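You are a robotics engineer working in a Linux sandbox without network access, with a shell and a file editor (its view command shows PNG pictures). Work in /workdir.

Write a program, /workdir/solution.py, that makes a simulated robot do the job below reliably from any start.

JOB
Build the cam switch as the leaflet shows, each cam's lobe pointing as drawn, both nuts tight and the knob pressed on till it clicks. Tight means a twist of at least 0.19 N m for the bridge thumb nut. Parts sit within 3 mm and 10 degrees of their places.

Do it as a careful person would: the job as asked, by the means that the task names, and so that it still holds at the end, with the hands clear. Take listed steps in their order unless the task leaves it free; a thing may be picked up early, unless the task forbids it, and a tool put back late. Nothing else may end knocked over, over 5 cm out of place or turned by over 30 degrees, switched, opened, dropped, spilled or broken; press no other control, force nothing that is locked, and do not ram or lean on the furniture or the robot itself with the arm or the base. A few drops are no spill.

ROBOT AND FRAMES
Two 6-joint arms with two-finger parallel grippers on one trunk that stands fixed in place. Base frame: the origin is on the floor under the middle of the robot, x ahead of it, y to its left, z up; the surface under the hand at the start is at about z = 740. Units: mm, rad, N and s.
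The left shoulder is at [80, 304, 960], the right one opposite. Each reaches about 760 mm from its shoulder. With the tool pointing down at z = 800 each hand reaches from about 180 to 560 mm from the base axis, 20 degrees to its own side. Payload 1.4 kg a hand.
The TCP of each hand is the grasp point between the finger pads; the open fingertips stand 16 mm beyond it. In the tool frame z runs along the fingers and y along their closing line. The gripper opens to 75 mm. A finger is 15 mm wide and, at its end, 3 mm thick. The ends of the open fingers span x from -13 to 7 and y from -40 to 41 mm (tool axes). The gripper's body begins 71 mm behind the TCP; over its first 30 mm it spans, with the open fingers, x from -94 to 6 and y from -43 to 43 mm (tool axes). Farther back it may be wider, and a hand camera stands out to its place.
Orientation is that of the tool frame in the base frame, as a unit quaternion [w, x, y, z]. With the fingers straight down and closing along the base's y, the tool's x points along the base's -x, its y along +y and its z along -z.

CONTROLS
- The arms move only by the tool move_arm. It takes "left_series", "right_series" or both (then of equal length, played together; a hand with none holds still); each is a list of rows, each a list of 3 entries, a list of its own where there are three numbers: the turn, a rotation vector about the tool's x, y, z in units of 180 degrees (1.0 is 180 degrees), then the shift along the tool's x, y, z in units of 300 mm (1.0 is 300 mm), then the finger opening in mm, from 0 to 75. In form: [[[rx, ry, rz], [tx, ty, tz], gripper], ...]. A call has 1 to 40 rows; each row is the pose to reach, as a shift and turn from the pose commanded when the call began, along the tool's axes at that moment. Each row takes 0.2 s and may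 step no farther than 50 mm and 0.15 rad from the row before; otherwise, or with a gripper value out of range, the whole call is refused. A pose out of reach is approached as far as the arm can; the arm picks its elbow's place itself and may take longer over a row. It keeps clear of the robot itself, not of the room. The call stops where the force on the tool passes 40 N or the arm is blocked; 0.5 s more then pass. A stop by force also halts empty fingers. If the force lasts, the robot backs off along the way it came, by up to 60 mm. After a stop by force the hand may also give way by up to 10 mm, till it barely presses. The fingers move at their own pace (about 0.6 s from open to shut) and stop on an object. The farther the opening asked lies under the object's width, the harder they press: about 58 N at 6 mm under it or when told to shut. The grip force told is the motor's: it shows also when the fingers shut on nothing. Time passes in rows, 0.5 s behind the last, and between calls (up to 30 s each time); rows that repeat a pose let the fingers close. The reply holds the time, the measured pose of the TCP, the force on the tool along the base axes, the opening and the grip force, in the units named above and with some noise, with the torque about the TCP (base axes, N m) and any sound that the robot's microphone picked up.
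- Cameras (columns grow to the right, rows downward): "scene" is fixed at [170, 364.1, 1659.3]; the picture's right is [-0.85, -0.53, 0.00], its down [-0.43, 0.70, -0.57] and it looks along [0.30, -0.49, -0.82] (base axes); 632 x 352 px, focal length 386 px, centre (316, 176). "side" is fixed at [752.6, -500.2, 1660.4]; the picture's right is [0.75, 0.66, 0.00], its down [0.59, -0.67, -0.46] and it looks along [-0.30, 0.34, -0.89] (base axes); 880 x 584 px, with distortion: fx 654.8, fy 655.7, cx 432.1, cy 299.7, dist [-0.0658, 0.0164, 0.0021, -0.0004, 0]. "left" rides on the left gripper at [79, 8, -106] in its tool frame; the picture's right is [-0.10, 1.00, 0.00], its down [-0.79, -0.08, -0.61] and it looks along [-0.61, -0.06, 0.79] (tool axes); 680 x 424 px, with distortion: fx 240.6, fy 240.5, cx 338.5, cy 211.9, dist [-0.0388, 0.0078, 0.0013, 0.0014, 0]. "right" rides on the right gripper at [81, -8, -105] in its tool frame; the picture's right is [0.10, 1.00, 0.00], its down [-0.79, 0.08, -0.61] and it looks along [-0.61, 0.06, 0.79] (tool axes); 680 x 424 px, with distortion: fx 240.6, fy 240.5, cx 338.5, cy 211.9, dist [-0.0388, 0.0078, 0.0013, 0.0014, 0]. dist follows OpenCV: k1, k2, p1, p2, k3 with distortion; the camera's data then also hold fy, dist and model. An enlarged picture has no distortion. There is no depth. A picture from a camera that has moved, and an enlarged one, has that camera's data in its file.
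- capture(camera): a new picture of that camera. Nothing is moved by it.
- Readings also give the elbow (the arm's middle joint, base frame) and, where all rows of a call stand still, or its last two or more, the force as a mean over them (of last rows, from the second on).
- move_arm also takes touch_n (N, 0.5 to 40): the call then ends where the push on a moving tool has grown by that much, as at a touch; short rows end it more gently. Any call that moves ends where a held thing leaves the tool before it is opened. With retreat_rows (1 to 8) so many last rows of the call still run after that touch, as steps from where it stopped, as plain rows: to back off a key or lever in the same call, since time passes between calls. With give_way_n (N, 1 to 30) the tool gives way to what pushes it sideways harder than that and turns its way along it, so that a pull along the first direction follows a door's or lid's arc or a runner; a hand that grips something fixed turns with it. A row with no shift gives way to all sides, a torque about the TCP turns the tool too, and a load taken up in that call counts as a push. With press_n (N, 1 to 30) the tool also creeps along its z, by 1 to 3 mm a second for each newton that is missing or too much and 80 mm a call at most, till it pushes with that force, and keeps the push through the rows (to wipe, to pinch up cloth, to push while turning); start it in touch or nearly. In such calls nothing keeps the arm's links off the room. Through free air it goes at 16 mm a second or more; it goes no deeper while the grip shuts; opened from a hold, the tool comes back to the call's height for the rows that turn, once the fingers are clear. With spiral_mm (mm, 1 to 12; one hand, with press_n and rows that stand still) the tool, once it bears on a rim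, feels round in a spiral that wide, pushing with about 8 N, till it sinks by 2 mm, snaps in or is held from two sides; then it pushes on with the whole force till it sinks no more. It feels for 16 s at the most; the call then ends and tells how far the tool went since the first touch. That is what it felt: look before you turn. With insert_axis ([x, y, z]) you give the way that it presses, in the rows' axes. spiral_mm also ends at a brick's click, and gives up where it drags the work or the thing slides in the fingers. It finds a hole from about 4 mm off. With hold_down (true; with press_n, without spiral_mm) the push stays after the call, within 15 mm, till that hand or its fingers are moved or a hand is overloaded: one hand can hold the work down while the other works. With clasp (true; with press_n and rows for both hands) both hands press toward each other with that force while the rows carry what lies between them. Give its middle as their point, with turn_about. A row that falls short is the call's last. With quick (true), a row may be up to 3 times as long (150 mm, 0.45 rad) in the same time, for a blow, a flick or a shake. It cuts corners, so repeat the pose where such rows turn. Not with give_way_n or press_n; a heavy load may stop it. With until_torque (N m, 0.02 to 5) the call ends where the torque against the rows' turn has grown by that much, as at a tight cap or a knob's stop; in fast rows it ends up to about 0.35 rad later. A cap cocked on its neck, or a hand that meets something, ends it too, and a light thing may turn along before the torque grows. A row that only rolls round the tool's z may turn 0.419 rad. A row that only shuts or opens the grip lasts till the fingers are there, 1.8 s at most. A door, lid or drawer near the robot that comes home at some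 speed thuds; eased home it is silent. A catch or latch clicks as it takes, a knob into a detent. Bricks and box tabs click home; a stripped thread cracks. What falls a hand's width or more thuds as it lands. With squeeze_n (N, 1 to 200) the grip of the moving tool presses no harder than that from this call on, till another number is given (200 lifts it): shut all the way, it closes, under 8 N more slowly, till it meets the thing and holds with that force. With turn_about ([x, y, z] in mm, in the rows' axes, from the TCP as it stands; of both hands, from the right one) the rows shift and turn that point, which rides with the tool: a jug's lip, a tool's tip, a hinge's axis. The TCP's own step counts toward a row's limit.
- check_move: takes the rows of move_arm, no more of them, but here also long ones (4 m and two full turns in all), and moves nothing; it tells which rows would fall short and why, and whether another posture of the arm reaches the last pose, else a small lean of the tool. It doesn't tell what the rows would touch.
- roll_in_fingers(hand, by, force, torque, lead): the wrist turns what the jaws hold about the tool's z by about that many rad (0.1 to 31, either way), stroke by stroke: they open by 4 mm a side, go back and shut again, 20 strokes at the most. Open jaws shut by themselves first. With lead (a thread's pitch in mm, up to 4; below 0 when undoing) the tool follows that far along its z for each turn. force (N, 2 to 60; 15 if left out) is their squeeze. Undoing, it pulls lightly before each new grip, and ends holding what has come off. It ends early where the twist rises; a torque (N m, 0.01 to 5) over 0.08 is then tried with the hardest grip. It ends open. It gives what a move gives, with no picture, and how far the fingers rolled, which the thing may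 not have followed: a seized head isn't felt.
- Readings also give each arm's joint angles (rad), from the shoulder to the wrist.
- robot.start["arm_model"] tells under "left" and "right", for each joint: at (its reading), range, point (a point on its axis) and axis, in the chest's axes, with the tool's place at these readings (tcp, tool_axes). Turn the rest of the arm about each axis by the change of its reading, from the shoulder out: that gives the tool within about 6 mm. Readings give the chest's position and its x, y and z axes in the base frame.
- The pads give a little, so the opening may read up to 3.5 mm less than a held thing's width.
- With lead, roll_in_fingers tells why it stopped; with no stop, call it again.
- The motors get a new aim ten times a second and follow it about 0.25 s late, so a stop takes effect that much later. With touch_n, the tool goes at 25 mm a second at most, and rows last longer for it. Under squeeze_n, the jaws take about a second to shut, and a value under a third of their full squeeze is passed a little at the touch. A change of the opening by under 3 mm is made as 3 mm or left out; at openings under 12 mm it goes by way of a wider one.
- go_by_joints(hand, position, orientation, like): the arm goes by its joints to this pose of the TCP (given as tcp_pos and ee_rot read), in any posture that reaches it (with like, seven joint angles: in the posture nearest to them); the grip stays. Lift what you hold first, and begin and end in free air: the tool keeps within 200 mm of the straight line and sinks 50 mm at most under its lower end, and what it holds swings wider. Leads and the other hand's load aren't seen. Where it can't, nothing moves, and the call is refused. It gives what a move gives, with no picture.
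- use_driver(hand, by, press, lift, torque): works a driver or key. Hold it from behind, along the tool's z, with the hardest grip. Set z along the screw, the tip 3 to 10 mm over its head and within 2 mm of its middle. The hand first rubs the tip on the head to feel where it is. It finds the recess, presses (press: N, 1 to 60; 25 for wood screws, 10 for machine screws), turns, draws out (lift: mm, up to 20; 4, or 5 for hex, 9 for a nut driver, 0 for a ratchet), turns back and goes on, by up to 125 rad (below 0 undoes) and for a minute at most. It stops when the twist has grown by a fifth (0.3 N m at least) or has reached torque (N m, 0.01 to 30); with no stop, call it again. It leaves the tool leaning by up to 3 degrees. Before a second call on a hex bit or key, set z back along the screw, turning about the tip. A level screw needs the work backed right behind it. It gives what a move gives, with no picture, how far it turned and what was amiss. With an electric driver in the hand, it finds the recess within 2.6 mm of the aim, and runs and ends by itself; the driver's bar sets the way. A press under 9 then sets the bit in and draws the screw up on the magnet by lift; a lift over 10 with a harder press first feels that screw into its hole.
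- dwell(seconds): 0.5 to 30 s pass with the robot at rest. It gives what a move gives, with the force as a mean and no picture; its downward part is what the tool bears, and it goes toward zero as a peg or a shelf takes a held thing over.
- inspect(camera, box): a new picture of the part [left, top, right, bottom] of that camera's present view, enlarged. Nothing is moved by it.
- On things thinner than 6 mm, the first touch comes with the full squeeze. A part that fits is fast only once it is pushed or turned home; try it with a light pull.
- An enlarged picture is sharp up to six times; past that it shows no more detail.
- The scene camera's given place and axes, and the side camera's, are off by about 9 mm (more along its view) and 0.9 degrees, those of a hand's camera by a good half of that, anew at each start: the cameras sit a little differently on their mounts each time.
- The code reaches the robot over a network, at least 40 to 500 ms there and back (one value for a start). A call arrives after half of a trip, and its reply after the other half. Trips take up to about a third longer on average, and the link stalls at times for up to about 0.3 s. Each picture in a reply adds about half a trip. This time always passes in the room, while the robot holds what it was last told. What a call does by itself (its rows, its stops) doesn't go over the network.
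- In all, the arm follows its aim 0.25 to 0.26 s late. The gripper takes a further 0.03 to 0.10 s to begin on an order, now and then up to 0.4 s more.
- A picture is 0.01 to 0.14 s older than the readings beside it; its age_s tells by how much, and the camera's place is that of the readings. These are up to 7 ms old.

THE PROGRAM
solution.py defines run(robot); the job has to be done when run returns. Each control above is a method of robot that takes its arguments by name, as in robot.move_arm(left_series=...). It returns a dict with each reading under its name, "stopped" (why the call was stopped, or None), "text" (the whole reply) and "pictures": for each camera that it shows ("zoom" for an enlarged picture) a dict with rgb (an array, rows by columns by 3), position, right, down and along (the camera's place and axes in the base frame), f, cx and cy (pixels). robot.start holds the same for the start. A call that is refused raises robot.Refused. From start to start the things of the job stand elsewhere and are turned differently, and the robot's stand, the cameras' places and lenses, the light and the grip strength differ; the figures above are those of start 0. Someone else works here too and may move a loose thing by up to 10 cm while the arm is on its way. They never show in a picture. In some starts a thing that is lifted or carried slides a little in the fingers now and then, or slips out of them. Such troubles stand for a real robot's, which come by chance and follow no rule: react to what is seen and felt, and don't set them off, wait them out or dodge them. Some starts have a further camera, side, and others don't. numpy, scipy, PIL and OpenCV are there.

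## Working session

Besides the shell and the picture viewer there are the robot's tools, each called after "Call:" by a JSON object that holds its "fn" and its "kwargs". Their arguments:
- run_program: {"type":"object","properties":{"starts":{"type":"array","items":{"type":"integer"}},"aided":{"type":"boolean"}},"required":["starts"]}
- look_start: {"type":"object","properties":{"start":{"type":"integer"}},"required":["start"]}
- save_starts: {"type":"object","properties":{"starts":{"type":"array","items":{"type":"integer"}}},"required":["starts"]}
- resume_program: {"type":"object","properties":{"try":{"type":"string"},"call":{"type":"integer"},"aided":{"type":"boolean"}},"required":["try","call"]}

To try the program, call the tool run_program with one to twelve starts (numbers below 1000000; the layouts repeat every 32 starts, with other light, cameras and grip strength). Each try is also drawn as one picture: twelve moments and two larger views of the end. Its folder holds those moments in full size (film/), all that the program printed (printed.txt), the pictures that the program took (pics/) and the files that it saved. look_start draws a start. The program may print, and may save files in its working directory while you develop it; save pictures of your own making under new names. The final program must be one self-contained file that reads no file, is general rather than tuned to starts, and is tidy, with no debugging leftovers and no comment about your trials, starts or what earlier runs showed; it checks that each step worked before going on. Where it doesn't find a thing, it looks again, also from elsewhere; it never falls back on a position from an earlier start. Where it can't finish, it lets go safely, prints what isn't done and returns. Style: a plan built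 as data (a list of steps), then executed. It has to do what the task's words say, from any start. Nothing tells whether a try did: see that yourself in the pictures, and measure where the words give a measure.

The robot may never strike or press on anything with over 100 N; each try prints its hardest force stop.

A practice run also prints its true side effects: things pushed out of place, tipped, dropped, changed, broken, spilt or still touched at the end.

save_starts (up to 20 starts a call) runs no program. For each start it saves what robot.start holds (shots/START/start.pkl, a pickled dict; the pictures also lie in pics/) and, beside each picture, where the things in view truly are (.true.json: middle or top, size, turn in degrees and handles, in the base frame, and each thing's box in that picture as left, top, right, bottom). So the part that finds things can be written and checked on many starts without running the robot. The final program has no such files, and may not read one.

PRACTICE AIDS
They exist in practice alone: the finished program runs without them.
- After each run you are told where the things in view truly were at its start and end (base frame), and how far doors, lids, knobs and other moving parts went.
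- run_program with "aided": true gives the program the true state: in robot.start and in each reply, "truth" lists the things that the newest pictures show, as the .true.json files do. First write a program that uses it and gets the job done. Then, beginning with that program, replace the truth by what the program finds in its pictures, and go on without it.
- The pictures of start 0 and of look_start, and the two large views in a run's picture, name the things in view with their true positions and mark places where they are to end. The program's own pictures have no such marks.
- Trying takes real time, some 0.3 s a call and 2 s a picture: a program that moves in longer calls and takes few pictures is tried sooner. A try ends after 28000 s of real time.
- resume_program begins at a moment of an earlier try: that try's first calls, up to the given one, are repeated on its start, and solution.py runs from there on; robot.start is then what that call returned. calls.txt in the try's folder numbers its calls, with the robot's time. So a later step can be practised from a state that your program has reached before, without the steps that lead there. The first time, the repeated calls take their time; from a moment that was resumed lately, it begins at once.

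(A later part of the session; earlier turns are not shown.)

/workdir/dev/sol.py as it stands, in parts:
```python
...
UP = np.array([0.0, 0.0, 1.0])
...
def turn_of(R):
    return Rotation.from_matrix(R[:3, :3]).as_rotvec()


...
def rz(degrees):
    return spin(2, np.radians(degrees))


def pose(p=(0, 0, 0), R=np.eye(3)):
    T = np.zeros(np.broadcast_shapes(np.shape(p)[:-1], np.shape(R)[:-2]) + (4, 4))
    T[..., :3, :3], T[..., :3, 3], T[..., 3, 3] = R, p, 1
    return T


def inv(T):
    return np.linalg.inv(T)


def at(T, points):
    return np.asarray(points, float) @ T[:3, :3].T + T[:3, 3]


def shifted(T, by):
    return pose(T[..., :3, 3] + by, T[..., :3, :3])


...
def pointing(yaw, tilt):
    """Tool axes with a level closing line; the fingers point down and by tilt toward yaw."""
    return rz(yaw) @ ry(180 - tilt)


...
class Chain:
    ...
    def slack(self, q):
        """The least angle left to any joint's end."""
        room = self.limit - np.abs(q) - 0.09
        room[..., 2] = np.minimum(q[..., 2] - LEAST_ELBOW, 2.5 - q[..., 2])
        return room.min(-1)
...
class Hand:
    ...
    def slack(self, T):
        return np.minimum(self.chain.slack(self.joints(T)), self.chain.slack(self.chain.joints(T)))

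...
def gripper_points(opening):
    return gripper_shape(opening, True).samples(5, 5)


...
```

```bash
cd /workdir; sed -n 1,330p src/80_build.py
```

```text
# ---------------------------------------------------------------- building

TRIES = 20  # moves for each step: rests on the table, checks and repairs included
LOOKOUTS = [(290, 22), (240, -5)]  # the camera's x and the tool's tilt, for the far and the near part of the table
PIVOTS = about(PAD, np.array([ry(a) @ rz(b) for a in range(-60, 61, 10) for b in range(-24, 25, 12)]))
PITCH = 1.0
TIGHT, ENOUGH = 0.33, 0.25  # N m: the twist aimed at, and that which will do where something gives


class Builder:
    def __init__(self, robot):
        self.robot = robot
        self.hands = [Hand(robot, side) for side in ("left", "right")]
        self.number = 0  # of the step in hand
        self.route = None
        self.base_lost = False
        self.rest = None  # the pose in which the part was set down
        self.last_seen = None  # the y at which it was last seen or held
        self.placer = None  # the hand that has brought it to its posts
        self.last_hold = None  # that hand's grip, its opening and the height that it can reach down to

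    @property
    def step(self):
        return PLAN[self.number]

    @property
    def kind(self):
        return self.step.kind

    @property
    def holder(self):
        return next((hand for hand in self.hands if hand.grip is not None), None)

    def build(self):
        try:
            calibrate(self.hands)
            while self.number < len(PLAN):
                self.do_step()
                self.number += 1
        except (Trouble, self.robot.Refused) as trouble:
            print(f"Stopped: {trouble}. Not done:", ", ".join(step.kind.name for step in PLAN[self.number:]))
        for _ in range(3):
            if self.attempt(self.withdraw):
                break

    def do_step(self):
        self.route = Route(self.hands, self.number)
        self.rest = self.last_seen = self.placer = None
        if not any(self.attempt(self.advance) for _ in range(TRIES)):
            raise Trouble(f"the {self.kind.name} could not be fitted")

    def attempt(self, action):
        try:
            for hand in self.hands:
                if hand.grip is not None and (hand.width < 8 or hand.opening > 0):
                    hand.grip, self.last_seen = None, hand.tool[1, 3]
                if hand.grip is None and hand.opening == 0:
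                    hand.set_opening(hand.width + 12)
            return action()
        except (Trouble, self.robot.Refused) as trouble:
            trace('TROUBLE', trouble)
            print(f"Trying again: {trouble}.")
            return False

    def advance(self):
        """Does what the state of things asks for next. Says whether the step is done."""
        if self.base_lost:
            self.find_base_again()
        if self.placer and not self.holder:
            height = self.find_on_posts(self.placer)
            if height is not None:
                return self.step.finish(self, height)
            self.placer = None
        hand = self.holder or self.fetch()
        cost, spun, drop = self.route.seating(hand)
        detour, tool, rest = self.route.resting(hand)
        trace('route', self.number, hand.side, cost, drop, detour)
        if cost > detour:
            self.set_down(hand, tool, rest)
        else:
            hand.grip = spun @ hand.grip
            self.thread(hand, drop)
            self.slide(hand, drop)
        return False

    def withdraw(self):
        if self.holder:
            self.set_down(self.holder, *self.route.resting(self.holder)[1:])
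        for hand in self.hands:
            hand.park()
        return True

    def use(self, hand):
        """Gets the other arm out of the way."""
        for other in self.hands:
            if other is not hand:
                other.park()
        return hand

    # ---- seeing

    def screens(self, hand):
        return [hand.fingers(), (assembly(self.number), hand.base)]

    def sightings(self):
        """Yields (hand, pose, surroundings) for parts of the step's kind, looking from more and more places."""
        kind, (left, right) = self.kind, self.hands
        rest, self.rest = self.rest, None
        if rest is not None:
            yield None, rest, bare_table
        side = 1 if kind in (BARRIER, SWITCH, NUT) else -1
        ys = [left.base[1, 3] + side * aside for aside in (255, 0, -255, 450, -450)]
        for y, (x, tilt) in product(ys if self.last_seen is None else [self.last_seen] + ys, LOOKOUTS):
            hand, R = self.use(left if y > 0 else right), pointing(0, tilt)
            hand.travel(pose([x, y, 1070] - R @ hand.mount[:3, 3], R), 75)
            survey = Survey(hand.look(level(rect(340, 520, (x + 10.5 * tilt, y)), TABLE)), self.screens(hand), y)
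            for place in survey.spots(kind)[:6]:
                view = hand.look(span(place, kind.radius + 12))
                T, score = recognise(kind, view, place, 6 + kind.radius / 2, self.screens(hand))
                trace('spot', kind.name, place, score, score > 0 and has_colour(kind, view, T, survey.table_tone))
                if score > GOOD_FIT and has_colour(kind, view, T, survey.table_tone):
                    yield hand, T, survey.surroundings(kind, T)

    def spot_again(self, hand, T, radius):
        """Measures a loose part from near by."""
        kind, middle = self.kind, at(T, self.kind.middle)
        view = hand.look(span(middle, 0.8 * kind.radius + radius))
        found, score = track(kind.shape, [view], T, radius, self.screens(hand), rz([0, -8, 8]))
        if score < 0.6:
            found, score = max([(found, score), recognise(kind, view, middle, radius, self.screens(hand))], key=score_of)
        trace('again', score, at(found, kind.middle) - middle, np.degrees(turn_of(found @ inv(T))))
        if score < GOOD_FIT:
            raise Trouble(f"the {kind.name} is no longer where it was seen")
        return kind.like(found, T)

    def see_grip(self, hand, view=None):
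        """Measures how the part sits in the fingers."""
        kind = self.kind
        if hand.width < 8:
            raise Trouble(f"the {kind.name} has slipped out")
        view = view or hand.look(at(hand.tool @ inv(hand.grip), kind.middle + 1.5 * (kind.shape.corners - kind.middle)))
        guess = hand.tool @ inv(hand.grip)
        T, score = fit([(kind.shape, view)], guess, (6, 3, 3), self.screens(hand))
        if score < 0.7:
            found = best_of(kind.shape, hand.tool @ PIVOTS @ inv(hand.grip), view, view.f / 12, 3, self.screens(hand), 5)
            T, score = max([(T, score + 0.02), found], key=score_of)
        trace(' grip', score, hand.width, (inv(guess) @ T)[:3, 3], np.degrees(turn_of(inv(guess) @ T)))
        if score < 0.35:
            raise Trouble(f"the {kind.name} cannot be made out in the hand")
        hand.grip = inv(kind.like(T, guess)) @ hand.tool

    def see_base(self, hand):
        """Measures the base, and the part in the hand over it. Gives a close picture of the posts and the part."""
        step, shape = self.step, self.kind.shape
        part = hand.base @ step.seat if hand.grip is None else hand.tool @ inv(hand.grip)
        tips = at(hand.base, span(np.r_[step.seat[:2, 3], step.tip - 8], 20))
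        views = [hand.look(at(hand.base, BASE_SPAN)), hand.look(np.vstack([tips, at(part, shape.corners)]))]
        screens = [hand.fingers(), (shape, part if hand.grip is None else hand.tool @ inv(hand.grip))]
        T, score = track(assembly(self.number), views, levelled(hand.base), 15, screens)
        if score < 0.5:
            T, score = max([(T, score), track(assembly(self.number), views, levelled(hand.base), 30, screens,
                                              rz([0, -5, 5, -10, 10]))], key=score_of)
        trace(' base', score, at(T, step.seat[:3, 3]) - at(hand.base, step.seat[:3, 3]), np.degrees(turn_of(inv(hand.base) @ T)))
        if score < 0.4:
            self.base_lost = True
            raise Trouble("the base is not where it was")
        hand.base = T
        if hand.grip is not None:
            self.see_grip(hand, views[-1])
        return views[-1]

    def find_base_again(self):
        hand = self.use(self.holder or self.placer or self.hands[0])
        moved = levelled(find_base(hand, assembly(self.number))[1]) @ inv(levelled(hand.base))
        moved[2, 3] = 0
        for hand in self.hands:
            hand.base = moved @ hand.base
        self.route, self.base_lost = Route(self.hands, self.number), False

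    def height_on_posts(self, hand):
        """How high over its seat the part is seen on its posts, or None."""
        step, view = self.step, self.see_base(hand)
        fits = [fit([(self.kind.shape, view)], hand.base @ shifted(step.seat, UP * height), (9, 5, 3, 3),
                    self.screens(hand), [0.7, 0.7, 4, 1, 1, 2]) for height in np.arange(0, step.travel, 4)]
        T, score = max(fits, key=score_of)
        *aside, height = (inv(hand.base @ step.seat) @ T)[:3, 3]
        trace('SEAT', self.number, score, np.r_[aside, height], np.degrees(turn_of(inv(hand.base @ step.seat) @ T)))
        return height if score > 0.52 and norm(aside) < 3.5 else None

    def find_on_posts(self, hand):
        """The same, looking from other sides if need be."""
        height, middle = self.height_on_posts(hand), at(hand.base @ self.step.seat, self.kind.middle)
        for yaw in (-40, 40, 0):
            stand = viewing(hand, middle, heading(middle - hand.chain.foot) + yaw, 15, 230)
            if height is None and hand.slack(stand) > 0.05:
                hand.travel(stand, 60)
                height = self.height_on_posts(hand)
        return height

    def held(self, hand):
        """The held part's pose relative to its seat, in the base's axes."""
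        M = inv(hand.base) @ hand.tool @ inv(hand.grip)
        return pose(M[:3, 3] - self.step.seat[:3, 3], M[:3, :3] @ self.step.seat[:3, :3].T)

    def over_seat(self, hand, height, grip=None):
        """The tool's pose with the part that high over its seat."""
        return hand.base @ shifted(self.step.seat, UP * height) @ (hand.grip if grip is None else grip)

    # ---- taking and setting down

    def fetch(self):
        """Finds a part and takes it; gives the hand that holds it."""
        for seer, T, surroundings in self.sightings():
            options = [(hand, *self.route.grasp(hand, T, surroundings)) for hand in self.hands]
            hand, cost, tool, opening = min(options, key=lambda option: option[1] + 0.2 * (option[0] is not seer))
            trace('fetch', self.kind.name, hand.side, np.array([o[1] for o in options]), T[:3, 3], lean(T @ pose(R=rx(180))), lean(tool), opening)
            if np.isfinite(cost):
                self.last_seen = T[1, 3]
                self.take(self.use(hand), T, surroundings, tool, opening)
                return hand
        raise Trouble(f"no {self.kind.name} is found within reach")

    def take(self, hand, T, surroundings, tool, opening):
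        hand.travel(shifted(tool, upward(tool) * 38), min(75, opening + 14))
        T = self.spot_again(hand, T, 22)
        cost, tool, opening = self.route.grasp(hand, T, surroundings, hand.tool)
        if not np.isfinite(cost):
            raise Trouble(f"there is no room to take the {self.kind.name}")
        way, grip = upward(tool), inv(T) @ tool
        hand.glide(shifted(tool, way * 30), hand.swung(tool, 7), opening=opening)
        for _ in range(3):
            T = self.spot_again(hand, T, 6)
            tools = T @ self.kind.spins @ grip
            tool = tools[np.argmax((tools[:, :3, :3] * hand.tool[:3, :3]).sum((1, 2)))]
            if hand.line_up(tool, PAD, 1.5):
                break
        for extra in (1, 2.5, 4):
            left = at(hand.tool, PAD)[2] - at(tool, PAD)[2]
            if left > 1:
                hand.sink(left + extra)
                trace('sunk', left, at(hand.tool, PAD) - at(tool, PAD))
        hand.shut()
        hand.grip = inv(T) @ hand.tool
        hand.grip[:3, 3] -= hand.grip[:3, 1] * (hand.grip[:3, 1] @ (hand.grip[:3, 3] - grip[:3, 3]))
        trace('closed', hand.width, hand.reply[hand.side + '_grasp_force'])
        if hand.width < 8:
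            hand.set_opening(opening)
        hand.glide(shifted(hand.tool, way * 40))
        if hand.opening > 0:
            raise Trouble(f"the fingers missed the {self.kind.name}")
        self.see_grip(hand)

    def let_go(self, hand, rise):
        hand.set_opening(min(75, hand.width + 12))
        hand.grip = None
        hand.glide(shifted(hand.tool, UP * rise))

    def set_down(self, hand, tool, rest):
        hand.travel(shifted(tool, UP * 12))
        hand.glide(shifted(tool, UP * -6), free=False)
        trace('down', hand.tool[:3, 3] - tool[:3, 3])
        self.rest, self.last_seen, self.placer = rest, tool[1, 3], None
        self.let_go(hand, 35)

    # ---- fitting

    def thread(self, hand, drop):
        """Gets the held part started on its posts."""
        step, planned = self.step, hand.grip
        hand.travel(hand.swung(self.over_seat(hand, step.travel), 2.5 * HOVER))
        self.placer, self.last_hold = hand, (hand.grip, hand.width + 12, drop)
        self.see_base(hand)
        for patience in range(20):
            if norm((inv(planned) @ hand.grip)[:3, 3]) > 5 or degrees_of(inv(planned) @ hand.grip) > 7:
                raise Trouble(f"the {self.kind.name} has slid in the fingers")
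            entry, point = self.over_seat(hand, step.travel - 0.5), inv(hand.grip)[:3, 3]
            steps, shifts = hand.steps_to(entry, point)
            gap, tilt = -shifts[1, 2], degrees_between((hand.forward(hand.q + steps) @ inv(entry))[:3, 2], UP)
            trace('gap', gap, self.held(hand)[:2, 3], np.degrees(turn_of(self.held(hand))), tilt)
            if not 3 < gap < HOVER + 6 or tilt > 3 or np.abs(steps[WRIST]).max() > np.radians(1.5):
                hand.glide(hand.swung(entry, 10 + max(0, 3 - gap) / 2), free=gap > 3)
            elif hand.line_up(entry, point, step.play * (1 + patience / 20), self.kind.reach):
                hand.sink(gap + 9)
                self.see_base(hand)
                held = self.held(hand)
                trace('entered', held[:3, 3] - UP * step.travel, np.degrees(turn_of(held)))
                if held[2, 3] < step.travel - 2.5 and norm(held[:2, 3]) < 3.5 and degrees_of(held) < 7:
                    return
                hand.glide(shifted(hand.tool, UP * HOVER))
            self.see_base(hand)
        raise Trouble(f"the {self.kind.name} does not go over its posts")

    def slide(self, hand, drop):
        """Guides the part down its posts as far as the hand can follow, centring it where it catches, and lets go."""
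        stalls = 0
        while stalls < 3 and (height := self.held(hand)[2, 3]) > drop + 2.5:
            hand.glide(self.over_seat(hand, max(height - 16, drop)), free=False)
            trace('slide', self.held(hand)[:3, 3], np.degrees(turn_of(self.held(hand))))
            if self.held(hand)[2, 3] > height - 1.5:
                stalls += 1
                hand.sink(-3)
                self.see_base(hand)
                hand.line_up(self.over_seat(hand, self.held(hand)[2, 3] - 2), inv(hand.grip)[:3, 3], 0.4, self.kind.reach)
                hand.sink(7 + 2 * stalls)
                trace('stall', self.held(hand)[:3, 3], np.degrees(turn_of(self.held(hand))))
        self.let_go(hand, self.step.travel + 2 * HOVER - self.held(hand)[2, 3])

    def straddle(self, hand, grip, opening, height):
        """Brings the open fingers round the part where it is on its posts."""
        self.placer = self.use(hand)
        hand.travel(self.over_seat(hand, self.step.travel + HOVER, grip), opening)
        self.see_base(hand)
        hand.glide(self.over_seat(hand, height, grip), free=False)

    def settle(self, height):
        """A sliding part is done once it is down; one that has caught is taken again and guided on."""
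        if height < 2:
            return True
        hand, (grip, opening, drop) = self.placer, self.last_hold
        self.straddle(hand, grip, opening, height)
        hand.shut()
        hand.grip = grip
        self.see_base(hand)
        self.slide(hand, min(drop, height - 3))
        return False

    def screw_home(self, height):
        """Runs the nut down with a light grip, stroke by stroke, and then tightens it."""
        hand, grips = best_stroke(self.hands, self.step)
        gain = PITCH * STROKE_STEP * (len(grips) - 1) / 360
```

```bash
cd /workdir; sed -n '331,$p' src/80_build.py; cat src/90_plan.py
```

```text
        self.straddle(hand, grips[0], 38, height)
        for _ in range(int(1.5 * height / gain / 5) + 3):
            needed = int((max(height, 0) + 0.2) / gain) + 1
            for count in range(min(needed, 5)):
                stroke = self.over_seat(hand, max(0, height - count * gain), grips)
                hand.shut(20)
                hand.follow(stroke, free=False, push=4)
                trace('stroke', hand.width, hand.twist)
                hand.set_opening(38)
                hand.follow(stroke[::-1])
            tight = needed <= 5 and self.tighten(hand, self.over_seat(hand, 0, grips))
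            height = self.height_on_posts(hand)
            if height is None or tight and height > 1.5:
                break
            if tight:
                hand.glide(shifted(hand.tool, UP * 2 * HOVER))
                return True
        hand.glide(shifted(hand.tool, UP * 2 * HOVER))
        raise Trouble("the nut does not run down its stud")

    def tighten(self, hand, stroke):
        """One stroke with the full grip, feeling the twist after each few degrees. Says whether it got tight."""
        hand.shut()
        twists = []
        for tool in stroke[1:]:
            hand.follow([tool], free=False, push=8)
            twists.append(hand.twist)
            tight = twists[-1] > TIGHT or len(twists) > 3 and min(twists[-4:]) > ENOUGH
            if tight:
                break
        trace('tighten', np.array(twists))
        hand.set_opening(38)
        hand.follow(stroke[len(twists)::-1])
        return tight

    def press_home(self, height):
        """Presses the knob harder and harder till it clicks."""
        hand, grips = best_stroke(self.hands, self.step)
        self.straddle(hand, grips[len(grips) // 2], 38, height)
        hand.shut()
        q, clicked = hand.q, False
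        for force in range(10, 40, 4):
            going = hand.send([q + hand.pressing(q, force)] * 4)
            clicked = bool(hand.reply.get("heard"))
            trace('press', force, hand.reply[hand.side + '_force'], hand.reply.get("heard"))
            if clicked or not going:
                break
        self.let_go(hand, 2 * HOVER)
        height = self.find_on_posts(hand)
        return height is not None and height < (1.0 if clicked else 0.5)


# ---------------------------------------------------------------- the plan

@dataclass(frozen=True, eq=False)
class Step:
    kind: Kind
    seat: np.ndarray  # the part's pose on the finished base
    tip: float  # the height of the posts that it goes over
    play: float  # how far off it may be when it meets them
    finish: object  # what is done once it is on them
    stop: float = 0.0  # how high over its seat it comes to rest by itself

    @property
    def travel(self):
        return self.tip - self.seat[2, 3]

    @property
    def most_drop(self):
        return min(self.travel - 6, 40)


def leaflet():
    """The steps as the leaflet shows them. The lobes' headings count from the base's x."""
    steps = []
    for row, (cam, lobe) in enumerate([(RED_CAM, 90), (YELLOW_CAM, -90), (BLUE_CAM, 0), (WHITE_CAM, -90)]):
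        height = 12.2 + row * 15.2
        steps += [Step(BARRIER, pose([*PIN_CENTRE, height]), PIN_TIP, 0.6, Builder.settle),
                  Step(SWITCH, pose([*PIN_CENTRE, height + 5.15]), PIN_TIP, 0.6, Builder.settle),
                  Step(cam, pose([*SHAFT, 13.2 + row * 15.3], rz(lobe)), SHAFT_TIP, 1.3, Builder.settle)]
    steps.append(Step(BRIDGE, pose([0, 0, SHOULDER]), STUD_TIP, 1.0, Builder.settle))
    steps += [Step(NUT, pose([*stud, SHOULDER + 7.7]), STUD_TIP, 0.9, Builder.screw_home, 6.0) for stud in STUDS]
    steps.append(Step(KNOB, pose([*SHAFT, SHOULDER + 8.15]), SHAFT_TIP, 0.7, Builder.press_home, 1.2))
    return steps


PLAN = leaflet()


def run(robot):
    Builder(robot).build()
```

```bash
cd /workdir; cat dev/build.sh dev/rec.py dev/x_main.py dev/x_lim.py dev/ed.py dev/mkres.py dev/t.sh dev/st.py dev/stat.py; cat dev/g3.py dev/g4.py; ls dev; ls runs | tail -15; df -h /workdir | tail -1
```

```text
#!/bin/bash
cd /workdir; cat src/*.py > dev/sol.py; cat dev/sol.py "$@" > solution.py; python3 -c "import ast;ast.parse(open('solution.py').read())"

# ======== dev only
import pickle, time, traceback
np.set_printoptions(precision=2,suppress=True,linewidth=220)
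class Rec:
    def __init__(s,robot): s.r=robot; s.start=robot.start; s.Refused=robot.Refused; s.log=[]; s.tag=''; s.n=0; s.clock=0; s.saved=False
    def __getattr__(s,n):
        def f(**kw):
            r=getattr(s.r,n)(**kw); d=dict(r); s.n+=1; s.clock=r.get('clock',s.clock); d['n']=s.n
            d['pictures']={c:{k:(cv2.imencode('.jpg',v,[1,96,cv2.IMWRITE_JPEG_SAMPLING_FACTOR,cv2.IMWRITE_JPEG_SAMPLING_FACTOR_444])[1] if k=='rgb' else v) for k,v in p.items()} for c,p in r.get('pictures',{}).items()}
            s.log.append((s.tag,n,kw,d)); return r
        return f
    def note(s,**kw): s.log.append((s.tag,'note',kw,{'n':s.n}))
    def save(s):
        with open('log.pkl','ab') as f: pickle.dump((None if s.saved else s.start,s.log),f)
        s.saved=True; s.log=[]
def run(robot):
    robot=Rec(robot); REC.append(robot); t=time.time()
    try: main(robot)
    except Exception: traceback.print_exc(file=__import__('sys').stdout)
    finally: robot.save(); print('real',round(time.time()-t),'cpu',round(time.process_time()),'MB',__import__('resource').getrusage(0).ru_maxrss//1024)
def trace(*a):
    with open('trace.txt','a') as f: print(f'[{REC[0].n if REC else 0} {REC[0].clock if REC else 0:.0f}]',*[round(float(x),2) if isinstance(x,(float,np.floating)) else x for x in a],file=f)
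REC=[]
_send=Hand.send
def _logged(self,aims,openings=None,**o):
    q0=self.q; ok=_send(self,aims,openings,**o)
    if REC: REC[0].note(send=self.side,q0=q0,aims=np.array(aims),q1=self.q,ok=ok,tool=self.tool)
    return ok
Hand.send=_logged
_look=Hand.look
def _looked(self,points):
    v=_look(self,points)
    if REC: REC[0].note(look=self.side,cam=v.camera,tool=self.tool,width=self.width,base=self.base,grip=self.grip)
    return v
Hand.look=_looked
def state_of(b): return dict(number=b.number,hands=[{k:v for k,v in vars(h).items() if k not in('robot','chain','lens','reply')}|{'reply':{k:v for k,v in h.reply.items() if k not in('pictures','arm_model')}} for h in b.hands],
    more={k:v for k,v in vars(b).items() if k not in('robot','hands','route','number','placer')},placer=b.placer and b.hands.index(b.placer))
BUILDER=[]
def note_state(**kw):
    if BUILDER: REC[0].note(state=state_of(BUILDER[0])|kw,**kw)
_do=Builder.do_step
class Done(BaseException): pass
def _stepped(self,*a):
    r=REC[0]; note_state(step=self.number); r.tag=f's{self.number}'; trace('=== step',self.number,self.kind.name)
    if self.number>=LIMIT: raise Done
    _do(self,*a); r.save()
Builder.do_step=_stepped
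_fol=Hand.follow
def _followed(self,*a,**k):
    _fol(self,*a,**k); note_state(midstep=True)
KEEP=[]
_att=Builder.attempt
def _attempt(self,a):
    if KEEP and (k:=KEEP.pop()): self.rest,self.last_seen,self.placer=k
    return _att(self,a)
Builder.attempt=_attempt
Hand.follow=_followed
def signature(r):
    return np.array(r['left_tcp_pos']+r['right_tcp_pos'] if isinstance(r.get('left_tcp_pos'),list) else np.r_[r['left_tcp_pos'],r['right_tcp_pos']]) if 'left_tcp_pos' in r else np.tile(r['pictures']['zoom']['position'],2)
RES=None; EXPERIMENT=None
def main(robot):
    global calibrate
    robot.tag='calib'
    if 'arm_model' not in robot.start or (RES and robot.start.get('clock')!=0):
        import base64,zlib
        items=pickle.loads(zlib.decompress(base64.b64decode(RES)))
        sig,n,start,state=min(items,key=lambda it:norm(it[0]-signature(robot.start)))
        print('resumed at',n,'sig miss',norm(sig-signature(robot.start)))
        for p in start['pictures'].values(): p['rgb']=np.zeros(p['rgb'],np.uint8)
        robot.start=start; robot.n=n
        b=Builder(robot); b.number=state['number']; vars(b).update(state.get('more',{}))
        for h,s in zip(b.hands,state['hands']): vars(h).update(s)
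        calibrate=lambda *a:None
        if state.get('placer') is not None: b.placer=b.hands[state['placer']]
        KEEP.append((b.rest,b.last_seen,b.placer) if state.get('midstep') else None)
    else: b=Builder(robot)
    BUILDER.append(b)
    try: EXPERIMENT(b) if EXPERIMENT else b.build()
    except Done: pass
LIMIT=99
def sub(f,a,b):
    f='/workdir/src/'+f if not f.startswith('/') else f
    s=open(f).read(); assert s.count(a)==1,(f,a,s.count(a)); open(f,'w').write(s.replace(a,b))
def cut(f,a,b,new):
    "replace from the start of a up to (not including) b"
    f='/workdir/src/'+f if not f.startswith('/') else f
    s=open(f).read(); assert s.count(a)==1,(f,a,s.count(a)); i=s.index(a); j=len(s) if b is None else s.index(b,i+1); open(f,'w').write(s[:i]+new+s[j:])
# mkres.py RUN:N ... -> dev/x_res.py (state after call N; N=sK means start of step K)
from lg import *
import base64,zlib
items=[]
for a in sys.argv[1:]:
    run,n=a.split(':'); st,L=load(run)
    S=[(e[3]['n'],e[2]['state']) for e in L if e[1]=='note' and 'state' in e[2]]
    if n[0]=='s': n=[k for k,s in S if s['number']==int(n[1:])][0]
    n=int(n); near=[k for k,s in S if abs(k-n)<8]
    assert n in near,near
    state=[s for k,s in S if k==n][-1]
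    r=[e[3] for e in L if e[1]!='note' and e[3]['n']==n][0]
    sig=np.r_[r['left_tcp_pos'],r['right_tcp_pos']] if 'left_tcp_pos' in r else np.tile(r['pictures']['zoom']['position'],2)
    st=dict(st); st['pictures']={c:{**p,'rgb':p['rgb'].shape} for c,p in st['pictures'].items() if c in('left','right')}
    last=[e[3] for e in L if e[1]!='note' and e[3]['n']<=n and 'left_tcp_pos' in e[3]][-1]
    sig=np.r_[last['left_tcp_pos'],last['right_tcp_pos']]
    for h in state['hands']: h.setdefault('reply',{k:v for k,v in last.items() if k!='pictures'})
    items.append((sig,n,st,state)); print(run,n,'step',state['number'])
open('/workdir/dev/x_res.py','w').write('RES=%r\n'%base64.b64encode(zlib.compress(pickle.dumps(items))).decode())
#!/bin/bash
# t.sh RUN FROM TO : trace lines for calls FROM..TO
awk -v a=$2 -v b=$3 '{n=substr($1,2)+0; if (n>=a && n<=b) print}' /workdir/runs/$1/trace.txt | grep -v "lineup" | sed 's/  */ /g; s/\[ /[/g; s/^\[\([0-9]*\) [0-9]*\]/\1/' | cut -c1-${4:-130}
from lg import *
for run in sys.argv[1:]:
    st,L=load(run); last=None
    for e in L:
        if e[1] not in('note','inspect'):
            x=[l for l in extra(e[3]) if not l.startswith('stops so')]
            if x and x!=last: print(run,e[3]['n'],e[1],' | '.join(x)[:230])
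            last=x or last
import re,sys,glob,numpy as np
np.set_printoptions(precision=2,suppress=True,linewidth=200)
B={};G={};S={}
for f in glob.glob(f'/workdir/runs/{sys.argv[1]}*/trace.txt'):
    k=-1
    for l in open(f):
        w=l.replace('[',' ').replace(']',' ').split()
        if w[2]=='===': k=int(w[4])
        elif w[2]=='base' and w[3]!='view': B.setdefault(k,[]).append((float(w[3]),np.linalg.norm(list(map(float,w[4:7]))),f[14:25],w[0]))
        elif w[2]=='grip': G.setdefault(k,[]).append(float(w[3]))
        elif w[2]=='SEAT': S.setdefault(k,[]).append(float(w[4]))
for k in sorted(B):
    s=np.array([b[:2] for b in B[k]]); print(k,len(s),'base',np.percentile(s[:,0],[0,2,10,50]),'shift',np.percentile(s[:,1],[50,90,99]).round(1),'grip',np.percentile(G[k],[0,5,50]),'seat',np.percentile(S.get(k,[0]),[0,10,50]))
print([(b[2][4:],b[3],b[0],round(float(b[1]),1)) for k in B for b in B[k] if b[0]<0.52][:40])
from lg import *
import time
D=pickle.load(open('grips.pkl','rb'))
PIV=about(PAD, np.array([ry(a) @ rz(b) for a in range(-40, 41, 10) for b in range(-24, 25, 12)]))
def facing(view,T): return abs(unit(T[:3,3]-view.camera[:3,3])@T[:3,2])
def see(kind,view,tool,guess,scr):
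    T,s=fit([(kind.shape,view)],guess,(6,3,3),scr); s0=s
    G=[g for g in tool@PIV@inv(tool)@guess if kind.round or facing(view,g)>.25]
    F=[(T,s)]+[fit([(kind.shape,view)],g,(12,6,3,3),scr) for g in search(kind.shape,G,view,view.f/12,3,scr)[:5]]
    return F
rows=[]
for run,n,k,p,cam,i in D[int(sys.argv[1])::2]:
    v=View(dict(p,rgb=cv2.imdecode(p['rgb'],1)),cam); kind=PLAN[k].kind; tool=i['tool']; guess=tool@inv(i['grip'])
    scr=[(gripper_shape(round(i['width']*2)/2),tool)]
    ref=None
    for a in (0,20,-20):
        g=tool@about(PAD,ry(a))@inv(tool)@guess
        F=see(kind,v,tool,g,scr)
        rows.append((run,n,k,a,[(s,facing(v,T),degrees_of(inv(g)@kind.like(T,g)),degrees_of(inv(guess)@kind.like(T,guess)),norm(at(T,kind.middle)-at(guess,kind.middle))) for T,s in F]))
pickle.dump(rows,open(f'g3_{sys.argv[1]}.pkl','wb'))
from lg import *
rows=pickle.load(open('g3_0.pkl','rb'))+pickle.load(open('g3_1.pkl','rb'))
def pick(k,F,m,pd,th):
    F=np.array(F); s=F[:,0]*(1 if PLAN[k].kind.round else np.minimum(1,.55+1.5*F[:,1]))
    if s[0]>th: return F[0]
    s=s-pd*F[:,2]; s[0]+=m
    return F[s.argmax()]
for th,m,pd in ((.7,.02,0),(.7,.03,.001),(.7,.03,.002),(.65,.03,.002),(.7,.03,.003),(.7,.06,.002)):
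    bad={a:[(r[0][4:],r[1],r[2],pick(r[2],r[4],m,pd,th).round(2)) for r in rows if r[3]==a and (pick(r[2],r[4],m,pd,th)[3]>8 or pick(r[2],r[4],m,pd,th)[4]>5)] for a in (0,20,-20)}
    print(th,m,pd,len(rows)//3,{a:len(b) for a,b in bad.items()})
    if (th,m,pd)==(.7,.03,.002): keep=bad
for a in keep:
    for b in keep[a][:14]: print(a,*b)
print('right',np.percentile([r[4][0][0] for r in rows if r[3]==0],[1,5,25,50]),'wrong',np.percentile([r[4][0][0] for r in rows if r[3]!=0 and r[4][0][3]>8],[50,75,95,99]))
print('facing',np.percentile([r[4][0][1] for r in rows if r[3]==0],[1,5,25,50]))
a1.py
a2.py
a3.py
a4.py
a5.py
a6.py
b1.py
b2.py
b3.py
b4.py
b5.py
b6.py
b7.py
b8.py
b9.py
ba.py
base0.pkl
base1.pkl
build.sh
c1.py
c2.py
c3.py
cal12.pkl
cal13.pkl
d1.py
d2.py
d3.py
e1.py
e2.py
e3.py
ed.py
ex_base.py
f1.py
f2.py
f3.py
f4.py
f5.py
f6.py
fing.pkl
g1.py
g2.py
g3.py
g3_0.pkl
g3_1.pkl
g4.py
grips.pkl
k1.py
kin.py
leaf.py
lg.py
logs.py
mbase.py
mkres.py
mont.py
mparts.py
n1.py
n2.py
n3.py
n4.py
n5.py
n6.py
old_nut_exp.py
p1.py
parts0.pkl
rec.py
s1.py
s2.py
sol.py
st.py
stat.py
t.sh
truth.py
vis.py
x_exp.py
x_lim.py
x_main.py
x_pulse.py
x_res.py
x_survey.py
024_start0
025_start0
026_start0
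027_start0
028_start0
029_start32
029_start33
029_start34
029_start35
029_start36
029_start37
029_start38
029_start39
029_start40
029_start41
/dev/vda        252G  4.8G   77G   6% /
```

```bash
cd /workdir/dev; cat lg.py x_main.py | head -60; python3 st.py 029_start33 029_start40 029_start36 029_start37 029_start41 | cut -c1-260 | head -40
```

```text
import pickle,cv2,numpy as np,glob,sys
sys.path.insert(0,'/workdir/dev')
from sol import *
np.set_printoptions(precision=2,suppress=True,linewidth=200)
def trace(*a): print(*[round(float(x),2) if isinstance(x,(float,np.floating)) else x for x in a])
import sol; sol.trace=trace
def load(run):
    f=open(sorted(glob.glob(f'/workdir/runs/{run}/log.pkl'))[0],'rb'); st,L=pickle.load(f)
    while True:
        try: L+=pickle.load(f)[1]
        except EOFError: return st,L
def pic(e):
    p=dict(list(e[3]['pictures'].values())[0]); p['rgb']=cv2.imdecode(p['rgb'],1); return p
def sheet(ims,cols,scale=1,out='/workdir/v/m.png',labels=None):
    ims=[cv2.resize(i,None,fx=scale,fy=scale,interpolation=cv2.INTER_AREA if scale<1 else cv2.INTER_CUBIC) for i in ims]
    w=max(i.shape[1] for i in ims);h=max(i.shape[0] for i in ims)
    M=np.zeros((h*((len(ims)+cols-1)//cols),w*cols,3),np.uint8)
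    for k,i in enumerate(ims):
        i=i.copy(); cv2.putText(i,str(labels[k] if labels else k),(3,14),0,0.5,(255,0,255),1)
        M[(k//cols)*h:(k//cols)*h+i.shape[0],(k%cols)*w:(k%cols)*w+i.shape[1]]=i
    cv2.imwrite(out,M)
def draw(view,items,r=12):
    im=np.ascontiguousarray(view.rgb[...,::-1])
    for k,it in enumerate(items):
        P,W,u,n=view.visible(*it)
        for p in u: cv2.circle(im,tuple(np.round(p*16).astype(int)),r,[(0,255,0),(255,0,255),(0,255,255)][k%3],-1,cv2.LINE_AA,4)
    return im
def extra(r): return [l for l in r.get('text','').split('\n') if not l.startswith(('clock','left_','right_','chest ')) and 'allow a turn' not in l]
def state_of(b): return dict(number=b.number,hands=[{k:v for k,v in vars(h).items() if k not in('robot','chain','lens','reply')}|{'reply':{k:v for k,v in h.reply.items() if k not in('pictures','arm_model')}} for h in b.hands],
    more={k:v for k,v in vars(b).items() if k not in('robot','hands','route','number','placer')},placer=b.placer and b.hands.index(b.placer))
BUILDER=[]
def note_state(**kw):
    if BUILDER: REC[0].note(state=state_of(BUILDER[0])|kw,**kw)
_do=Builder.do_step
class Done(BaseException): pass
def _stepped(self,*a):
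    r=REC[0]; note_state(step=self.number); r.tag=f's{self.number}'; trace('=== step',self.number,self.kind.name)
    if self.number>=LIMIT: raise Done
    _do(self,*a); r.save()
Builder.do_step=_stepped
_fol=Hand.follow
def _followed(self,*a,**k):
    _fol(self,*a,**k); note_state(midstep=True)
KEEP=[]
_att=Builder.attempt
def _attempt(self,a):
    if KEEP and (k:=KEEP.pop()): self.rest,self.last_seen,self.placer=k
    return _att(self,a)
Builder.attempt=_attempt
Hand.follow=_followed
def signature(r):
    return np.array(r['left_tcp_pos']+r['right_tcp_pos'] if isinstance(r.get('left_tcp_pos'),list) else np.r_[r['left_tcp_pos'],r['right_tcp_pos']]) if 'left_tcp_pos' in r else np.tile(r['pictures']['zoom']['position'],2)
RES=None; EXPERIMENT=None
def main(robot):
    global calibrate
    robot.tag='calib'
    if 'arm_model' not in robot.start or (RES and robot.start.get('clock')!=0):
        import base64,zlib
        items=pickle.loads(zlib.decompress(base64.b64decode(RES)))
        sig,n,start,state=min(items,key=lambda it:norm(it[0]-signature(robot.start)))
029_start33 228 move_arm left hand out of reach, approached as far as the arm can: row 25 (row 25: the arm would meet the robot's body; short by 25.0 mm and 0.0 rad)
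029_start33 368 move_arm left hand out of reach, approached as far as the arm can: row 16 (row 16: the arm would meet the robot's body; short by 4.0 mm and 0.0 rad)
029_start33 371 move_arm left hand out of reach, approached as far as the arm can: row 2 (row 2: the arm would meet the robot's body; short by 26.0 mm and 0.017 rad)
029_start33 374 move_arm left hand out of reach, approached as far as the arm can: row 3 (row 3: the arm would meet the robot's body; short by 5.0 mm and 0.0 rad)
029_start33 377 move_arm left hand out of reach, approached as far as the arm can: row 3 (row 3: the arm would meet the robot's body; short by 7.0 mm and 0.0 rad)
029_start33 380 move_arm left hand out of reach, approached as far as the arm can: row 3 (row 3: the arm would meet the robot's body; short by 9.0 mm and 0.0 rad)
029_start33 383 move_arm left hand out of reach, approached as far as the arm can: row 2 (row 2: the arm would meet the robot's body; short by 28.0 mm and 0.0 rad)
029_start33 386 move_arm left hand out of reach, approached as far as the arm can: row 3 (row 3: the arm would meet the robot's body; short by 7.0 mm and 0.0 rad)
029_start33 389 move_arm left hand out of reach, approached as far as the arm can: row 3 (row 3: the arm would meet the robot's body; short by 6.0 mm and 0.0 rad)
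029_start33 392 move_arm left hand out of reach, approached as far as the arm can: row 3 (row 3: the arm would meet the robot's body; short by 8.0 mm and 0.0 rad)
029_start33 395 move_arm left hand out of reach, approached as far as the arm can: row 2 (row 2: the arm would meet the robot's body; short by 26.0 mm and 0.0 rad)
029_start33 398 move_arm left hand out of reach, approached as far as the arm can: row 3 (row 3: the arm would meet the robot's body; short by 6.0 mm and 0.0 rad)
029_start33 401 move_arm left hand out of reach, approached as far as the arm can: row 3 (row 3: the arm would meet the robot's body; short by 9.0 mm and 0.0 rad)
029_start33 404 move_arm left hand out of reach, approached as far as the arm can: row 2 (row 2: the arm would meet the robot's body; short by 26.0 mm and 0.0 rad)
029_start33 407 move_arm left hand out of reach, approached as far as the arm can: row 3 (row 3: the arm would meet the robot's body; short by 6.0 mm and 0.0 rad)
029_start33 416 move_arm left hand out of reach, approached as far as the arm can: row 2 (row 2: the arm would meet the robot's body; short by 28.0 mm and 0.0 rad)
029_start33 419 move_arm left hand out of reach, approached as far as the arm can: row 2 (row 2: the arm would meet the robot's body; short by 27.0 mm and 0.0 rad)
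029_start33 422 move_arm left hand out of reach, approached as far as the arm can: row 2 (row 2: the arm would meet the robot's body; short by 24.0 mm and 0.0 rad)
029_start33 425 move_arm left hand out of reach, approached as far as the arm can: row 3 (row 3: the arm would meet the robot's body; short by 8.0 mm and 0.0 rad)
029_start33 428 move_arm left hand out of reach, approached as far as the arm can: row 2 (row 2: the arm would meet the robot's body; short by 26.0 mm and 0.0 rad)
029_start33 431 move_arm left hand out of reach, approached as far as the arm can: row 3 (row 3: the arm would meet the robot's body; short by 6.0 mm and 0.0 rad)
029_start37 1492 move_arm heard: snap
029_start41 978 move_arm heard: snap
```

View /workdir/start0/pics/000_side.png

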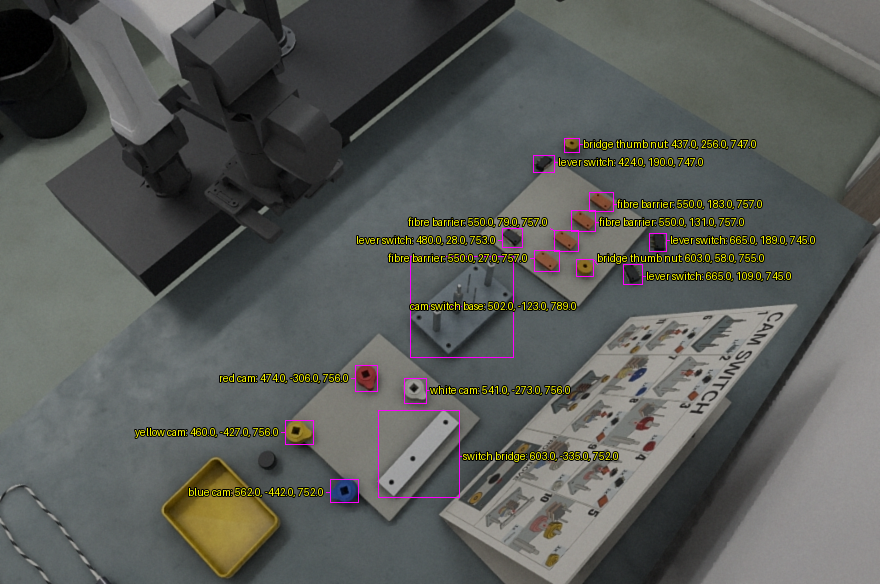

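```bash
cd /workdir; cat > dev/x_exp.py <<'E'
LIMIT=99
def EXPERIMENT(b):
    rng=np.random.default_rng(0); out=[]
    for hand in b.hands:
        n=0
        while n<500:
            T=pose([rng.uniform(200,380),hand.sign*rng.uniform(-150,450),rng.uniform(745,860)],pointing(rng.uniform(-180,180),rng.uniform(0,55))@rz(rng.uniform(-180,180)))
            if hand.slack(T)<0.02: continue
            P=at(T,gripper_points(50))
            if P[:,0].min()>230 and rng.random()<.9: continue
            n+=1
            rows=[]
            for G in (shifted(T,UP*(950-T[2,3])),T):
                S=inv(hand.read)@G; rows.append([(turn_of(S)/np.pi).tolist(),(S[:3,3]/300).tolist(),50.])
            try: r=b.robot.r.check_move(**{hand.side+'_series':rows}); t=r['text']
            except b.robot.Refused as e: t='REF '+str(e)
            out.append((hand.side,T,t))
    pickle.dump(out,open('probe.pkl','wb'))
    for o in out[:6]: print(o[2][:400])
E
dev/build.sh dev/rec.py dev/x_main.py dev/x_exp.py
```

```text
(no output)
```

Call:
{"fn": "run_program", "kwargs": {"starts": [0]}}

```text
start 0: the program ran to its end; ended at 245 s after 1000 calls; force stops 0; side effects: none; picture: runs/030_start0/film.png
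truly, at the start (base frame, mm): cam switch base middle [502.0, -123.0, 789.0], turned -94.0 degrees; fibre barrier middle [550.0, 183.0, 757.0], turned -90.0 degrees; lever switch middle [665.0, 189.0, 745.0], turned 38.0 degrees; red cam middle [474.0, -306.0, 756.0], turned -25.0 degrees; fibre barrier middle [550.0, 131.0, 757.0], turned -90.0 degrees; lever switch middle [665.0, 109.0, 745.0], turned -117.0 degrees; yellow cam middle [460.0, -427.0, 756.0], turned 31.0 degrees; fibre barrier middle [550.0, 79.0, 757.0], turned -90.0 degrees; lever switch middle [424.0, 190.0, 747.0], turned 0.0 degrees; blue cam middle [562.0, -442.0, 752.0], turned -124.0 degrees; fibre barrier middle [550.0, 27.0, 757.0], turned -90.0 degrees; lever switch middle [480.0, 28.0, 753.0], turned -90.0 degrees; white cam middle [541.0, -273.0, 756.0], turned 0.0 degrees; switch bridge middle [603.0, -335.0, 752.0], turned -90.0 degrees; bridge thumb nut middle [437.0, 256.0, 747.0], turned -125.0 degrees; bridge thumb nut middle [603.0, 58.0, 755.0], turned 118.0 degrees
truly, at the end (base frame, mm): cam switch base middle [502.0, -123.0, 789.0], turned -94.0 degrees; fibre barrier middle [550.0, 183.0, 757.0], turned -90.0 degrees; lever switch middle [665.0, 189.0, 745.0], turned 38.0 degrees; red cam middle [474.0, -306.0, 756.0], turned -25.0 degrees; fibre barrier middle [550.0, 131.0, 757.0], turned -90.0 degrees; lever switch middle [665.0, 109.0, 745.0], turned -117.0 degrees; yellow cam middle [460.0, -427.0, 756.0], turned 31.0 degrees; fibre barrier middle [550.0, 79.0, 757.0], turned -90.0 degrees; lever switch middle [424.0, 190.0, 747.0], turned 0.0 degrees; blue cam middle [562.0, -442.0, 752.0], turned -124.0 degrees; fibre barrier middle [550.0, 27.0, 757.0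], turned -90.0 degrees; lever switch middle [480.0, 28.0, 753.0], turned -90.0 degrees; white cam middle [541.0, -273.0, 756.0], turned 0.0 degrees; switch bridge middle [603.0, -335.0, 752.0], turned -90.0 degrees; bridge thumb nut middle [437.0, 256.0, 747.0], turned -125.0 degrees; bridge thumb nut middle [603.0, 58.0, 755.0], turned 118.0 degrees
every row is in reach
every row is in reach
left hand would fall short: row 1 (row 1: joint 4 at its end (1 is at the shoulder); short by 58.0 mm and 0.349 rad; another posture of the arm reaches the last pose)
left hand would fall short: row 1, 2 (row 1: joint 4 at its end (1 is at the shoulder); short by 65.0 mm and 0.559 rad; another posture of the arm reaches the last pose)
every row is in reach
every row is in reach
real 361 cpu 5 MB 107
```

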